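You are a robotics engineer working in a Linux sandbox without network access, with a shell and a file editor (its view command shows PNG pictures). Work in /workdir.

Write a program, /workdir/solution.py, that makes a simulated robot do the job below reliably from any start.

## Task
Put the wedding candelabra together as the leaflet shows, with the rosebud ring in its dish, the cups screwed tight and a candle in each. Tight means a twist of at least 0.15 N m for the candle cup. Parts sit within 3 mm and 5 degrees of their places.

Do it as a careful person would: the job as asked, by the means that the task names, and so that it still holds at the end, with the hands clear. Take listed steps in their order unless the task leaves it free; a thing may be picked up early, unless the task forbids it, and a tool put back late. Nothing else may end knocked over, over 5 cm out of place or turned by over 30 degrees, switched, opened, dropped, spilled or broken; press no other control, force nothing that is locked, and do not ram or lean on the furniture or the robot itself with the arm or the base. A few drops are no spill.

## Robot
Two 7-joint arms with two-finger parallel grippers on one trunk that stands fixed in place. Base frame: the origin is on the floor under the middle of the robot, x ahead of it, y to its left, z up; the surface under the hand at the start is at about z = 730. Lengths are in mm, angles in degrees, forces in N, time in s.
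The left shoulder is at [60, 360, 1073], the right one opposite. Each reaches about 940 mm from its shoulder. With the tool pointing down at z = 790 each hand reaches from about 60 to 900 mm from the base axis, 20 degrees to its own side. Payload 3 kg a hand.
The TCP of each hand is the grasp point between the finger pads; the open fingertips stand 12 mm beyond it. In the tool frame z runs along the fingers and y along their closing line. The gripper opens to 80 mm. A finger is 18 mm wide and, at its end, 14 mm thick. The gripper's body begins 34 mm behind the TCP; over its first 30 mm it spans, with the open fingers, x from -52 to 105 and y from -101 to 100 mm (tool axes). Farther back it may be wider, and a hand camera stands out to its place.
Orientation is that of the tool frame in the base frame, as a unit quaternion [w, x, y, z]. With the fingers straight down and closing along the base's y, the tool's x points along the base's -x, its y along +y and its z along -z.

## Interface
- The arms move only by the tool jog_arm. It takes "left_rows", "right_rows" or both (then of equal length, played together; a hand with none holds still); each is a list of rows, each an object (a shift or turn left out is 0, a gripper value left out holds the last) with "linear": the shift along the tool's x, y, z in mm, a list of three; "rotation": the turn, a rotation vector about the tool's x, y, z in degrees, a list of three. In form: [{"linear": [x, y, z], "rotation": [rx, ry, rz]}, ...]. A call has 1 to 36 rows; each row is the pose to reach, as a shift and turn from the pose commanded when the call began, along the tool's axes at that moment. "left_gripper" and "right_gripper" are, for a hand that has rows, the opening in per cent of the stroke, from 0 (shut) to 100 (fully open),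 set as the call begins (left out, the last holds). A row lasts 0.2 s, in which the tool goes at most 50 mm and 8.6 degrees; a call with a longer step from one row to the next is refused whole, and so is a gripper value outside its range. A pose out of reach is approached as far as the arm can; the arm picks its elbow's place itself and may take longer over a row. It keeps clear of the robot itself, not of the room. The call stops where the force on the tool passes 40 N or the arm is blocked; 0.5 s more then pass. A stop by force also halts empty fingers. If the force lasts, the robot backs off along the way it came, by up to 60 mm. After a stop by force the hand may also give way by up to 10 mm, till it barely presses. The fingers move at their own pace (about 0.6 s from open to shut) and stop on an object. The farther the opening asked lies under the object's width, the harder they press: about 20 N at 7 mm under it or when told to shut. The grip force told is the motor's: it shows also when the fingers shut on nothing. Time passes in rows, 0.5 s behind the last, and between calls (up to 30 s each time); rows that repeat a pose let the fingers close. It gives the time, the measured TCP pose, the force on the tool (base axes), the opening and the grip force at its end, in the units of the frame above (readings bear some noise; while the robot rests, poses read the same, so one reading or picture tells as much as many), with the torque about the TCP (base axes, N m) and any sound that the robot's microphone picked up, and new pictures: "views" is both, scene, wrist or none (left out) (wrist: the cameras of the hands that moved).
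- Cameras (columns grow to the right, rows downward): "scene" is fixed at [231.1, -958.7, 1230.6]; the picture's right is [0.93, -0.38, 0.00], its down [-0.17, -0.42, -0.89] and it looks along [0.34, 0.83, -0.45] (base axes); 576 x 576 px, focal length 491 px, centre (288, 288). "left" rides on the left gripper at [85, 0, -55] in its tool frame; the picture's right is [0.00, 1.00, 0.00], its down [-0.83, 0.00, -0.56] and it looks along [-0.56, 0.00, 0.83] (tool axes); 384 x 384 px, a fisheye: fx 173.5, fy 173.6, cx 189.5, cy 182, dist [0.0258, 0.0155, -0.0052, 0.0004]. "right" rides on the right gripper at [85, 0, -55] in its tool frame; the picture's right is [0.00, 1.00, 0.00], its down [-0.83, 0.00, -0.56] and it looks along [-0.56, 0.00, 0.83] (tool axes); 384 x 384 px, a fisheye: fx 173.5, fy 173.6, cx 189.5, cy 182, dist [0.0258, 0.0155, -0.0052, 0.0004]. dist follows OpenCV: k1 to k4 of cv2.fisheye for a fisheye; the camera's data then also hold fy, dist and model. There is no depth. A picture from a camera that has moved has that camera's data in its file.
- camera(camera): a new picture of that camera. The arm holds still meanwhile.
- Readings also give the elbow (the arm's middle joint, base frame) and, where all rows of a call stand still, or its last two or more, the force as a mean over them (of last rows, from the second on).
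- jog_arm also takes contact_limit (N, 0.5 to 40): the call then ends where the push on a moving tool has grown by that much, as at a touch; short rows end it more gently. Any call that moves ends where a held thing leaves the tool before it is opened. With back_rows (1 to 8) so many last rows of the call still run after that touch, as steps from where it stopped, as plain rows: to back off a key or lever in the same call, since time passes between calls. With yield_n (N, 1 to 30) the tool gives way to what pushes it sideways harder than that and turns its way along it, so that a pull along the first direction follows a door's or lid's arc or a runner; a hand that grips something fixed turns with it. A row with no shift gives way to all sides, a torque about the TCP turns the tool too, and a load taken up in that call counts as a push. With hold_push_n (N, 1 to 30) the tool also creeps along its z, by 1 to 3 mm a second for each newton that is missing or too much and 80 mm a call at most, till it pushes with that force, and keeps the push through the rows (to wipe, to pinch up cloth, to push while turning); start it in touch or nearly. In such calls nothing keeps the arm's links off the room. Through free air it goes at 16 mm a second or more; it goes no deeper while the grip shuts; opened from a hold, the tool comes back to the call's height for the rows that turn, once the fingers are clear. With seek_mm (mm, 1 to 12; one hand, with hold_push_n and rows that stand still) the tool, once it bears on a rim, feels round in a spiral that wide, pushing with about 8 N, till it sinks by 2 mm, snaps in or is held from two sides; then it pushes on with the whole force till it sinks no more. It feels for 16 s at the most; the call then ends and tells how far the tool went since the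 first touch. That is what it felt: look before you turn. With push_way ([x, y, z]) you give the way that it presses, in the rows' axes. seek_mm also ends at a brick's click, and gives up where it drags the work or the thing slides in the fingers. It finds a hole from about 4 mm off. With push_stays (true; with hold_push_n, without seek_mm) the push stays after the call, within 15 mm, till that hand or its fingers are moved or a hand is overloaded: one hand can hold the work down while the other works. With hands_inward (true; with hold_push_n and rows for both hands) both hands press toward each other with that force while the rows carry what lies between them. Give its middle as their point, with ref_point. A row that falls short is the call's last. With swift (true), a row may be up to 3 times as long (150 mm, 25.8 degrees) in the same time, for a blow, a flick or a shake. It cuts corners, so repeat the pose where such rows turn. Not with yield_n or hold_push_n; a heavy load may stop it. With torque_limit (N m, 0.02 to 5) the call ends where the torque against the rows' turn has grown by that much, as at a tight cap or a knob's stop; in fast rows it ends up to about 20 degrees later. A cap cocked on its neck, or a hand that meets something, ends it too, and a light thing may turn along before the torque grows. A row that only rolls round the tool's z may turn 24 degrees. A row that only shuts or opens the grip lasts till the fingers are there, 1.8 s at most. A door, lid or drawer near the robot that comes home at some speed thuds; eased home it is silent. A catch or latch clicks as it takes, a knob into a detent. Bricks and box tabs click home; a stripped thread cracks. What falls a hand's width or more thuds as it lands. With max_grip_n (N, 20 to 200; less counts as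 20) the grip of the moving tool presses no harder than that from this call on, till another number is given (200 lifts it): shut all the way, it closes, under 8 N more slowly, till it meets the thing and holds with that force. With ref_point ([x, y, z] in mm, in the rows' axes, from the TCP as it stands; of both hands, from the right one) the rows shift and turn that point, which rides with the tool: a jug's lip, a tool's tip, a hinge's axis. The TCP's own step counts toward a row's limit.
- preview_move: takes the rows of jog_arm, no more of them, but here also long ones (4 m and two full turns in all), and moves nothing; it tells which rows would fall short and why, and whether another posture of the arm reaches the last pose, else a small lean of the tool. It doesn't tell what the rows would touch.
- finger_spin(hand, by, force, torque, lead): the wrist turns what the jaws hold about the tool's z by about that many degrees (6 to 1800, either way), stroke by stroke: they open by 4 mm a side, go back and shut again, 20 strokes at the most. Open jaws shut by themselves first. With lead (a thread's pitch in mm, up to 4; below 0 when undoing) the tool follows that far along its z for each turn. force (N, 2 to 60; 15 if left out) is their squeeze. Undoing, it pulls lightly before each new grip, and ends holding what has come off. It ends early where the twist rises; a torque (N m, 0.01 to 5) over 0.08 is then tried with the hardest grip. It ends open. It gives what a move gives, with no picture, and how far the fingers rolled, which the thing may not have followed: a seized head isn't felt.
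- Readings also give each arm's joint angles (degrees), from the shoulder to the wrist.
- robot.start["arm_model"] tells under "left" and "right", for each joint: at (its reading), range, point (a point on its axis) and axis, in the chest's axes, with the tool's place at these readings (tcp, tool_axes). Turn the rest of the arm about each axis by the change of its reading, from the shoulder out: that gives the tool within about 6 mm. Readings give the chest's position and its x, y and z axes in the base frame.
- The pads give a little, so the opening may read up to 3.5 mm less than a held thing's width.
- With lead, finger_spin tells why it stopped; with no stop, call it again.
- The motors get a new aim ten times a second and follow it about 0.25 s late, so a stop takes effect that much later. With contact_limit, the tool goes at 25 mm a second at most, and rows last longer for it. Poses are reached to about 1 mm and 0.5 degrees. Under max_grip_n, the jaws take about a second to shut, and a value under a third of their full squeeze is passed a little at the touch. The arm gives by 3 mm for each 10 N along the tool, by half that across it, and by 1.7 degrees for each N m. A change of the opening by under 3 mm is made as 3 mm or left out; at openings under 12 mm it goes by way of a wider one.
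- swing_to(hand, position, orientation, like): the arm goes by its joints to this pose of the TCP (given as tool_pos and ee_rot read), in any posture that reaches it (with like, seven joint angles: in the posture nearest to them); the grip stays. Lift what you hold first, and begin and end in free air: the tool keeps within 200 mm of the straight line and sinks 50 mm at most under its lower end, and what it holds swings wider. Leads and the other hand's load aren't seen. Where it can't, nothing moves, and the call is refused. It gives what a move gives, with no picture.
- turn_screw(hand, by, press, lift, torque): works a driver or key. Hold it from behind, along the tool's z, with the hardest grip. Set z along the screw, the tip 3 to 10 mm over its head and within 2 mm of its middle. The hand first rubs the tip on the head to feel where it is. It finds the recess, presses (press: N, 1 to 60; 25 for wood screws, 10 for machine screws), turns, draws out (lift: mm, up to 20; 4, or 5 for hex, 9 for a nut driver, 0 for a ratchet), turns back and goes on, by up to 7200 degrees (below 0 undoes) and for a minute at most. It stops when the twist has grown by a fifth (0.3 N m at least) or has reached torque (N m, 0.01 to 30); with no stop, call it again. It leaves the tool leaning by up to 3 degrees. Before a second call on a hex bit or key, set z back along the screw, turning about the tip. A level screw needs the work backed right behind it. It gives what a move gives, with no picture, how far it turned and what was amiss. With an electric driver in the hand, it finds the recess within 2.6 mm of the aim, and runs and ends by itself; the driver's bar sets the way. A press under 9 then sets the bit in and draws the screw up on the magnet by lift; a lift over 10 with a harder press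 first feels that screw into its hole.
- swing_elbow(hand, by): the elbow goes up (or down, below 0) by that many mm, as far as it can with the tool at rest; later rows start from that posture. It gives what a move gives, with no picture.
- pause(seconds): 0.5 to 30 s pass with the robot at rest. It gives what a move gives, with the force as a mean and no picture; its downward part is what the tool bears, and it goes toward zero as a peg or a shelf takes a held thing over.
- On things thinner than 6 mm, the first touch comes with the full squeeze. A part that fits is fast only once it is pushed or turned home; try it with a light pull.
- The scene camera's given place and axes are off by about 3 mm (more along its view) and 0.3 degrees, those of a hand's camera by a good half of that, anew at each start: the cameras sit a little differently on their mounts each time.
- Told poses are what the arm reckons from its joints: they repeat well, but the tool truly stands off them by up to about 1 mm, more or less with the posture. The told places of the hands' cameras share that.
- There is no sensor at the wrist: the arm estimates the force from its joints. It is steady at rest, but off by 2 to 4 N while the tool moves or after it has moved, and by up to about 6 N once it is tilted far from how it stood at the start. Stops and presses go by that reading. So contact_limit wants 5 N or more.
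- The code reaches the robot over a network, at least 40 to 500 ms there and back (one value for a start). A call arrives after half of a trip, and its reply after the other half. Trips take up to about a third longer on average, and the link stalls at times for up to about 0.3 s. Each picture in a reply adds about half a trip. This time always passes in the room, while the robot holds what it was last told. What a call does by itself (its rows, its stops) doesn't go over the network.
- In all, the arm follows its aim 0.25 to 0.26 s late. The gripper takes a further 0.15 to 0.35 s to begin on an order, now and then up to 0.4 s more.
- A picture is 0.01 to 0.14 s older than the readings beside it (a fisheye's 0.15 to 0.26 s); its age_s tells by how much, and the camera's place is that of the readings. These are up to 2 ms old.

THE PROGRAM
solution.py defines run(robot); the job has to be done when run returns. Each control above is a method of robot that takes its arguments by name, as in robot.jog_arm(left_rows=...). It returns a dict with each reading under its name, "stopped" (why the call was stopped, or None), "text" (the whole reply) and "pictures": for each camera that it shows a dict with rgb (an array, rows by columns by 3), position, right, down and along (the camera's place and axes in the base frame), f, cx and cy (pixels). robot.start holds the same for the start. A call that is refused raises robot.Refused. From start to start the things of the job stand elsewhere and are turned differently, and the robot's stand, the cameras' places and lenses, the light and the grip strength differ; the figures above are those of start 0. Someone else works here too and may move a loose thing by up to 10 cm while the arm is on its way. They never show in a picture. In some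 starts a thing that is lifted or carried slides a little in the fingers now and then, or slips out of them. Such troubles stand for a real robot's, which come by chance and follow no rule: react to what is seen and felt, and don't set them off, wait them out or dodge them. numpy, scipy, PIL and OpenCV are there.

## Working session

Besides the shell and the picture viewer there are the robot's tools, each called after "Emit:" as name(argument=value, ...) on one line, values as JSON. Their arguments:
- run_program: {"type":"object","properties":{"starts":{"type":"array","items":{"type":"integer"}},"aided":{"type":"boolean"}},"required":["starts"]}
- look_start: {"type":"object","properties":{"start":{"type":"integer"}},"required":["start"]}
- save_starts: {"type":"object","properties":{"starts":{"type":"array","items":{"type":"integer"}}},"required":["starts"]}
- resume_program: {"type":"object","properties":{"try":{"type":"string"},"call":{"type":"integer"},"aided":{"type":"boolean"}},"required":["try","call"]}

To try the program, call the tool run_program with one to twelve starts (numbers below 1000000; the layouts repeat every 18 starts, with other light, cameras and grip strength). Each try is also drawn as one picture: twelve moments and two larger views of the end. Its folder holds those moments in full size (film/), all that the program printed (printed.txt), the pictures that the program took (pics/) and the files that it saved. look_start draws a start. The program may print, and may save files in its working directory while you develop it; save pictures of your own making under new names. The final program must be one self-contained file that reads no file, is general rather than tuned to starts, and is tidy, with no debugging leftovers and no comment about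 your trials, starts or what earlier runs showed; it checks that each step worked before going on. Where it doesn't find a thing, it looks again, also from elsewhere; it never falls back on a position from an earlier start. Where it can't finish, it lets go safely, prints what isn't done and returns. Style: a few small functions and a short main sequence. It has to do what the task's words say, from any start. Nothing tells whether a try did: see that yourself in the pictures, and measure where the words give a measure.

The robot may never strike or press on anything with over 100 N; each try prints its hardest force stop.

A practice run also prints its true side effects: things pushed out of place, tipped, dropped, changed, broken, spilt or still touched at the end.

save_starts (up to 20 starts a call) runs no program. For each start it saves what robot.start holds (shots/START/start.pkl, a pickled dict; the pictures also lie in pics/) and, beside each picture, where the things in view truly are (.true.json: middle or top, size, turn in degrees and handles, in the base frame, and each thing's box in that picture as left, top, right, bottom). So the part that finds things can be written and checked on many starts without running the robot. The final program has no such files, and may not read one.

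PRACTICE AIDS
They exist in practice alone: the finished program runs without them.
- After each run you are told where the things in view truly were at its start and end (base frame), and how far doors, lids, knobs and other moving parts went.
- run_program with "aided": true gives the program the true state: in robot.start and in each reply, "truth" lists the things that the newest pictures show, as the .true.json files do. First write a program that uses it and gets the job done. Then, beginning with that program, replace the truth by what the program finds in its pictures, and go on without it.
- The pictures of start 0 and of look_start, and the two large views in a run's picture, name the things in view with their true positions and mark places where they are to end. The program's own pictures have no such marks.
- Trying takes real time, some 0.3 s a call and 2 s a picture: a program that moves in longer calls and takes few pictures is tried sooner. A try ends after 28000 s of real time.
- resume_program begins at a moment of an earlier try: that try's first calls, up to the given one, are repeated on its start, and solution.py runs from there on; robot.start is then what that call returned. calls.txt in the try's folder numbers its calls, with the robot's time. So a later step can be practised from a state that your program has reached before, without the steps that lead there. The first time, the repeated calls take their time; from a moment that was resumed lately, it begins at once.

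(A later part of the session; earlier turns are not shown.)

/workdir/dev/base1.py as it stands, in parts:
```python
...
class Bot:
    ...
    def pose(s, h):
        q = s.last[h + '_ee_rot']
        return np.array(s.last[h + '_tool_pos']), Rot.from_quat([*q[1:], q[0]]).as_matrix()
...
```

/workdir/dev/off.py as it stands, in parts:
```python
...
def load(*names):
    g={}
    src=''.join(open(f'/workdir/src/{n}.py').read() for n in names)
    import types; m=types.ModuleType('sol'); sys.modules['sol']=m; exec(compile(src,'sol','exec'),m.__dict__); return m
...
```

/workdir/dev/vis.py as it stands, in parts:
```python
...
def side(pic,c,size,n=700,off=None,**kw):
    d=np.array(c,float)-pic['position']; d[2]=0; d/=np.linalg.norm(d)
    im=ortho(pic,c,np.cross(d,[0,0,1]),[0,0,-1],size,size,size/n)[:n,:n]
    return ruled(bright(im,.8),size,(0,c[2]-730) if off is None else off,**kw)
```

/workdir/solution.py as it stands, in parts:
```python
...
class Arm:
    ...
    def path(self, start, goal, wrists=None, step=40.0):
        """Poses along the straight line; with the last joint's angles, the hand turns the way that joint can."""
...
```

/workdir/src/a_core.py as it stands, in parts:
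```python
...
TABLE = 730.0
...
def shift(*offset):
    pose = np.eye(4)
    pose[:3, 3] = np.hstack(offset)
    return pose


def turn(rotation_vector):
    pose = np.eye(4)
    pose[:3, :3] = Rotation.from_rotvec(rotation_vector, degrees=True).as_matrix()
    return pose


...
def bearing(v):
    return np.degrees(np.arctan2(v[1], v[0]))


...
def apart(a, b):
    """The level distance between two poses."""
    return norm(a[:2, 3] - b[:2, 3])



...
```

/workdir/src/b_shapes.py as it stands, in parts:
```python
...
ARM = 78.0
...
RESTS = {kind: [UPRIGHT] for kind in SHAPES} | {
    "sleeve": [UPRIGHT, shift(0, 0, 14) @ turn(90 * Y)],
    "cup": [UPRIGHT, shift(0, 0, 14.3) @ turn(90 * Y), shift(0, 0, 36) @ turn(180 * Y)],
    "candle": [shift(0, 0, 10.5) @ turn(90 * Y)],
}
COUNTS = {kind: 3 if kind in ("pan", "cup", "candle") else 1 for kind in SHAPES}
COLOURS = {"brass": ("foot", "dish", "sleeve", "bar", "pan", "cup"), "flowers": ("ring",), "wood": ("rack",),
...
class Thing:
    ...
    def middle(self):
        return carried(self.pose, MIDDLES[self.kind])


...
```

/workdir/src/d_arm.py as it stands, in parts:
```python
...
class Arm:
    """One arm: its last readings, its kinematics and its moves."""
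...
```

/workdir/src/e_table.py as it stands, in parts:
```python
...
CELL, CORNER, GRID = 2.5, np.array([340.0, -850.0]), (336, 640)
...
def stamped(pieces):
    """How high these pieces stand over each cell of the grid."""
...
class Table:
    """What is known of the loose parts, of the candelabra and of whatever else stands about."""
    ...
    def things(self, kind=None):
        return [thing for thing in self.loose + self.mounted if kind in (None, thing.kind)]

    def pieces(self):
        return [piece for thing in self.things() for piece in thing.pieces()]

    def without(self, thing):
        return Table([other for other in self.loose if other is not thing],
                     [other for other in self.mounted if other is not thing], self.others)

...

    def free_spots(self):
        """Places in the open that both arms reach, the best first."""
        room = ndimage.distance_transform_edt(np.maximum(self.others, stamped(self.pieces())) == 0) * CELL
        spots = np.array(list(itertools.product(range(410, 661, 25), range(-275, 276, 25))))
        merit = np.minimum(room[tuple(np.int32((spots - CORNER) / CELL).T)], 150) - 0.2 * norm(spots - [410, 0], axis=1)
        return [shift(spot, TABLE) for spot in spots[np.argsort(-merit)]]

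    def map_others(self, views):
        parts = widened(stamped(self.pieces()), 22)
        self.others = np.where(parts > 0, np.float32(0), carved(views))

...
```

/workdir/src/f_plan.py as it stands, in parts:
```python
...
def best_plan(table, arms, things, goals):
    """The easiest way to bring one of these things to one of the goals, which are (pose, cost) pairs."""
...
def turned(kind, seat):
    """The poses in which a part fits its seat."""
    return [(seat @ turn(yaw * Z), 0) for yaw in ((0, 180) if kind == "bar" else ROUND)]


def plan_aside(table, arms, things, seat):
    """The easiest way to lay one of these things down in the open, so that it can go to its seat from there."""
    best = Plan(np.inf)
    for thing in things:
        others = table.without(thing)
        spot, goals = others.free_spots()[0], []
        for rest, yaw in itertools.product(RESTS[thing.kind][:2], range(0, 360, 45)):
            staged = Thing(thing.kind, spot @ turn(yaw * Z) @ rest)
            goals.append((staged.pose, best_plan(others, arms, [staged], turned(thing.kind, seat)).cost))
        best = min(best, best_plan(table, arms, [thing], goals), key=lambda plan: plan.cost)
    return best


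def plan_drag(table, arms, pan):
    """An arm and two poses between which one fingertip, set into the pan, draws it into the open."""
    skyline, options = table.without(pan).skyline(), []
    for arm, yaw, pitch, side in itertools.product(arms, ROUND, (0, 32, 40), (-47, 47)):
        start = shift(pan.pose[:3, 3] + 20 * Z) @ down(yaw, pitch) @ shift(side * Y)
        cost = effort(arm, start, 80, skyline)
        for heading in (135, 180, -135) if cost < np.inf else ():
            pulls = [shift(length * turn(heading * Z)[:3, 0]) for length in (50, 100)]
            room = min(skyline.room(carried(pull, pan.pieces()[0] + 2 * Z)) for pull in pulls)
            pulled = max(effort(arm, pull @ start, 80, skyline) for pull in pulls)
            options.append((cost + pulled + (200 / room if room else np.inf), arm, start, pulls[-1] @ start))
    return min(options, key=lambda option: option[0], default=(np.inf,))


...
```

```bash
cd /workdir; python3 - <<'E'
p='/workdir/src/e_table.py'; s=open(p).read()
s=s.replace("150) - 0.2 * norm(spots - [410, 0], axis=1)","165) - 0.15 * norm(spots - [410, -50], axis=1)")
open(p,'w').write(s)
p='/workdir/src/f_plan.py'; s=open(p).read()
a=s.index('def plan_aside'); b=s.index('def plan_drag')
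s=s[:a]+'''def plan_aside(table, arms, thing, seat):
    """The easiest way to lay the thing down in the open, so that it can go to its seat from there."""
    others = table.without(thing)
    spot, goals = others.free_spots()[0], []
    for rest, yaw in itertools.product(RESTS[thing.kind][:2], range(0, 360, 45)):
        staged = Thing(thing.kind, spot @ turn(yaw * Z) @ rest)
        goals.append((staged.pose, 40 + best_plan(others, arms, [staged], turned(thing.kind, seat)).cost))
    return best_plan(table, arms, [thing], goals)


def plan_for(table, arms, things, seat):
    """The easiest way to the seat for one of these things or, failing that, to a better place on the table."""
    plans = [best_plan(table, arms, things, turned(things[0].kind, seat))]
    if plans[0].cost > 60:
        plans += [plan_aside(table, arms, thing, seat) for thing in things]
    return min(plans, key=lambda plan: plan.cost)


def seat_of(kind, offset, base):
    return base @ shift(offset, 0, SEATS[kind])


def cup_trouble(table, arms, base):
    """How hard it is to bring the loose cups to a candelabra whose bar lies along the x axis of base."""
    top = [Thing(kind, seat_of(kind, offset, base)) for kind, offset in STEPS if kind in ("bar", "pan")]
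    built = Table([t for t in table.loose if t.kind != "bar"], table.mounted + top, table.others)
    return sum(min(plan_for(built, arms, [cup], seat_of("cup", 0, base)).cost, 500) for cup in built.things("cup"))


'''+s[b:]
open(p,'w').write(s)
p='/workdir/src/b_shapes.py'; s=open(p).read()
s=s.replace('COUNTS = {','''SEATS = {"dish": 32, "ring": 35, "sleeve": 35, "bar": 89, "pan": 111, "cup": 116.5, "candle": 128}
STEPS = [(kind, 0) for kind in ("dish", "ring", "sleeve", "bar")] + [
    (kind, offset) for kind in ("pan", "cup", "candle") for offset in (0, -ARM, ARM)]
COUNTS = {''')
open(p,'w').write(s)
E
cat > tmp/t12.py <<'E'
import sys; sys.path.insert(0,'dev')
from off import *
m=load('a_core','b_shapes','c_view','d_arm','e_table','f_plan')
out={**pickle.load(open('tmp/d0.pkl','rb')),**pickle.load(open('tmp/d1.pkl','rb'))}
class R: start=pickle.load(open('shots/0/start.pkl','rb'))
A=[m.Arm(R,s) for s in ('left','right')]
def pitch(g): return int(round(np.degrees(np.arctan2(g[2,0],-g[2,2]))))
for s in map(int,sys.argv[2:]):
  line=[]
  for th in map(int,sys.argv[1].split(',')):
    t0=time.time(); tb=m.Table([m.Thing(k,p) for k,p,sc,t in out[s]],[],np.load('tmp/others%d.npy'%s))
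    f=tb.things('foot')[0]; spot=tb.without(f).free_spots()[0]
    p=m.best_plan(tb,A,[f],m.turned('foot',spot)); row=['%d,%d'%tuple(spot[:2,3])] if not line else []
    tb.loose.remove(f); f.pose=spot@m.turn(th*m.Z); tb.mounted.append(f)
    for k,x in m.STEPS:
        if k=='bar': f.pose=min([f.pose,f.pose@m.turn(90*m.Z)],key=lambda b:m.cup_trouble(tb,A,b)); row.append('| %.0f'%m.bearing(f.pose[:3,0]))
        seat=m.seat_of(k,x,f.pose); T=[t for t in tb.loose if t.kind==k]
        p=m.plan_for(tb,A,T,seat); th_=p.thing or T[0]
        if p.cost==np.inf: row.append('FAIL:%s%s'%(k,T[0].middle()[:2].round()))
        elif p.cost>45: row.append('%s%s%s%d:%.0f'%(k,'*'*bool(m.apart(p.goal,seat)>1),p.arm.side[0],pitch(p.grip),p.cost))
        tb.loose.remove(th_); th_.pose=seat; tb.mounted.append(th_)
    line+=row
  print(s,' '.join(line),'%.0fs'%(time.time()-t0),flush=True)
E
export OMP_NUM_THREADS=1 OPENBLAS_NUM_THREADS=1; python3 tmp/t12.py 0,25,50,70 0 1 2 3 4 5 6 7 8 > tmp/o0.txt & python3 tmp/t12.py 0,25,50,70 9 10 11 12 13 14 15 16 17 > tmp/o1.txt; wait; cat tmp/o0.txt tmp/o1.txt
```

```text
0 410,-100 | 90 FAIL:pan[ 931. -385.] | 115 FAIL:pan[ 931. -385.] | 50 FAIL:pan[ 931. -385.] | 70 FAIL:pan[ 931. -385.] 7s
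1 410,0 | 90 cup*r42:90 | 115 cup*r42:90 | 50 cup*r42:90 | 70 cup*r42:90 16s
2 410,150 | 90 | 115 | 50 | 70 4s
3 410,-250 | 90 | 115 | 50 | 70 5s
4 410,-25 | 0 cup*r48:58 cup*l58:71 | 25 cup*r48:59 cup*r58:96 | 50 cupl62:53 FAIL:cup[452.  86.] | 160 cup*r66:65 cup*r47:85 20s
5 410,125 | 0 | 115 cup*r47:67 | 50 | 70 cupr90:62 14s
6 410,125 | 90 cup*r-90:69 | 115 cup*r-90:69 | 50 | 70 cupr-90:46 7s
7 435,0 | 90 cup*r135:83 | 115 cup*r135:83 | 50 cup*r135:83 | 70 cup*r135:83 10s
8 410,125 | 90 cup*r46:72 | 115 cup*r46:72 | 50 cup*r46:72 | 70 cup*r46:72 10s
9 410,-225 | 90 cupr75:45 cup*r41:88 | 115 cupr75:45 cup*r41:88 | 50 cupr75:46 cup*r41:88 | 70 cupr75:45 cup*r41:88 13s
10 410,-275 | 90 | 115 | 50 | 70 5s
11 410,-100 | 90 | 115 | 50 | 70 5s
12 410,-125 | 90 | 115 | 50 | 70 6s
13 410,175 | 0 | 115 | 50 | 70 5s
14 410,250 | 90 cupr90:48 | 115 cupr90:48 | 50 cupr-75:46 | 70 cupr75:49 10s
15 635,25 | 90 | 115 | 50 FAIL:pan[812. 100.] | 70 FAIL:pan[812. 100.] 10s
16 410,-225 | 90 | 115 | 50 | 70 4s
17 410,-225 | 90 | 115 | 50 | 70 4s
```

```bash
cd /workdir; python3 - <<'E'
p='/workdir/src/e_table.py'; s=open(p).read()
a=s.index('    def free_spots'); b=s.index('    def map_others')
s=s[:a]+'''    def free_spot(self):
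        """A place in the open that both arms reach, well away from the parts that are fetched last."""
        late = stamped([piece for kind in ("pan", "cup", "rack") for t in self.things(kind) for piece in t.pieces()])
        taken = np.maximum(self.others, stamped(self.pieces()))
        room = np.minimum(*[ndimage.distance_transform_edt(heights == 0) * CELL / wanted
                            for heights, wanted in ((late, 165), (taken, 105))])
        spots = np.array(list(itertools.product(range(410, 661, 15), range(-300, 301, 15))))
        merit = np.minimum(room[tuple(np.int32((spots - CORNER) / CELL).T)], 1) - norm(spots - [410, -50], axis=1) / 1600
        return shift(spots[np.argmax(merit)], TABLE)

'''+s[b:]
open(p,'w').write(s)
E
sed -i 's/free_spots()\[0\]/free_spot()/' src/f_plan.py tmp/t12.py
export OMP_NUM_THREADS=1 OPENBLAS_NUM_THREADS=1; python3 tmp/t12.py 0,25,50,70 0 1 2 3 4 5 6 7 8 > tmp/o0.txt & python3 tmp/t12.py 0,25,50,70 9 10 11 12 13 14 15 16 17 > tmp/o1.txt; wait; cat tmp/o0.txt tmp/o1.txt; grep -h -B1 -A3 "seek_mm\|finger_spin" dev/e1[2-4].py | head -30; grep -h "  \['" runs/01[3-6]_start0/printed.txt | cut -c1-330 | sort | uniq | head -14
```

```text
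0 410,-105 | 90 FAIL:pan[ 931. -385.] | 115 FAIL:pan[ 931. -385.] | 50 FAIL:pan[ 931. -385.] | 70 FAIL:pan[ 931. -385.] 6s
1 410,0 | 90 cup*r42:89 | 115 cup*r42:89 | 50 cup*r42:89 | 70 cup*r42:89 18s
2 410,90 | 90 | 115 | 50 | 70 5s
3 440,-255 | 0 | 115 | 50 | 70 5s
4 410,270 | 90 | 115 | 50 | 70 6s
5 410,150 | 0 | 25 | 50 | 70 8s
6 410,-45 | 90 cupr-90:45 | 115 cupr-90:46 | 50 | 70 11s
7 440,0 | 90 cup*r135:83 | 115 cup*r135:83 | 50 cup*r135:83 | 70 cup*r135:83 14s
8 410,105 | 90 cup*r46:72 | 115 cup*r46:72 | 50 cup*r46:72 | 70 cup*r46:72 14s
9 410,-210 | 90 cupr75:45 cup*r41:88 | 115 cupr75:45 cup*r41:88 | 50 cupr75:46 cup*r41:88 | 70 cupr75:45 cup*r41:88 12s
10 410,-270 | 90 | 115 | 50 | 70 5s
11 410,-105 | 90 | 115 | 50 | 70 5s
12 410,-120 | 90 | 115 | 50 | 70 7s
13 455,165 | 0 | 115 | 50 | 70 5s
14 410,240 | 90 cupr90:48 | 25 | 50 cupr-75:45 | 70 cupr75:49 10s
15 620,60 | 90 FAIL:pan[812. 100.] | 115 | 140 | 70 panl45:63 5s
16 410,-240 | 90 | 115 | 50 | 70 4s
17 410,-300 | 90 | 115 | 50 | 70 5s
    for i in range(4):
        b.note(robot.finger_spin(hand=h, by=720, lead=1.0, torque=0.25)); b.sync(h); b.show(h, 'spin'); print(b.find(h, 'cup', S))
--
    for i in range(5):
        b.note(robot.finger_spin(hand=h, by=360, lead=1.0, torque=0.25)); b.sync(h); b.show(h, 'spin'); cupsay(b, h, S, 'spun')
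--
        if off[1] == 3.5:
            b.move(h, hold=3, hold_push_n=8, seek_mm=5, push_way=[-1, 0, 0]); b.show(h, 'seek'); t = cupsay(b, h, S, 'sought')
            if t['foot_top_z'][0] < 847.5: break
    b.grip(h, 45); cupsay(b, h, S, 'free')
    b.rel(h, [0, 0, 100]); b.move(h, S + 200 * Z, down(0))
--
    for tq in (.2, .3, .45, .8):
        b.note(robot.finger_spin(hand=h, by=1500 if tq == .2 else 60, lead=1.0, torque=tq)); b.sync(h); b.show(h, 'spin'); cupsay(b, h, S, 'spun'); b.tell('foot', 'bar', cam=h)
    b.rel(h, [0, 0, 100])
    K = np.array([695., -334, 730]); R = down(90)
    b.move(h, K + 220 * Z, R, grip=40); b.fine(h, K + 95 * Z, R, step=20); b.shot(h, 'candle'); b.grip(h, 0); b.show(h, 'candle')
       ['stops so far: 1, the hardest at 40 N', 'fingers rolled: 0.0', 'strokes: 0', 'stopped: the jaws are shut, and hold nothing']
       ['stops so far: 1, the hardest at 40 N', 'fingers rolled: 11.0', 'strokes: 2', 'stopped: the twist at the wrist rose to the torque asked for']
       ['stops so far: 1, the hardest at 40 N', 'fingers rolled: 29.0', 'strokes: 2', 'stopped: the twist at the wrist rose to the torque asked for']
       ['stops so far: 1, the hardest at 40 N', 'fingers rolled: 360.0', 'strokes: 4']
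       ['stops so far: 1, the hardest at 40 N', 'fingers rolled: 60.0', 'strokes: 1']
       ['stops so far: 1, the hardest at 40 N', 'fingers rolled: 940.0', 'strokes: 6']
       ['stops so far: 1, the hardest at 40 N']
       ['the right tool went since the first touch: [-2.1, -2.9, -2.4]', 'stops so far: 1, the hardest at 40 N']
```

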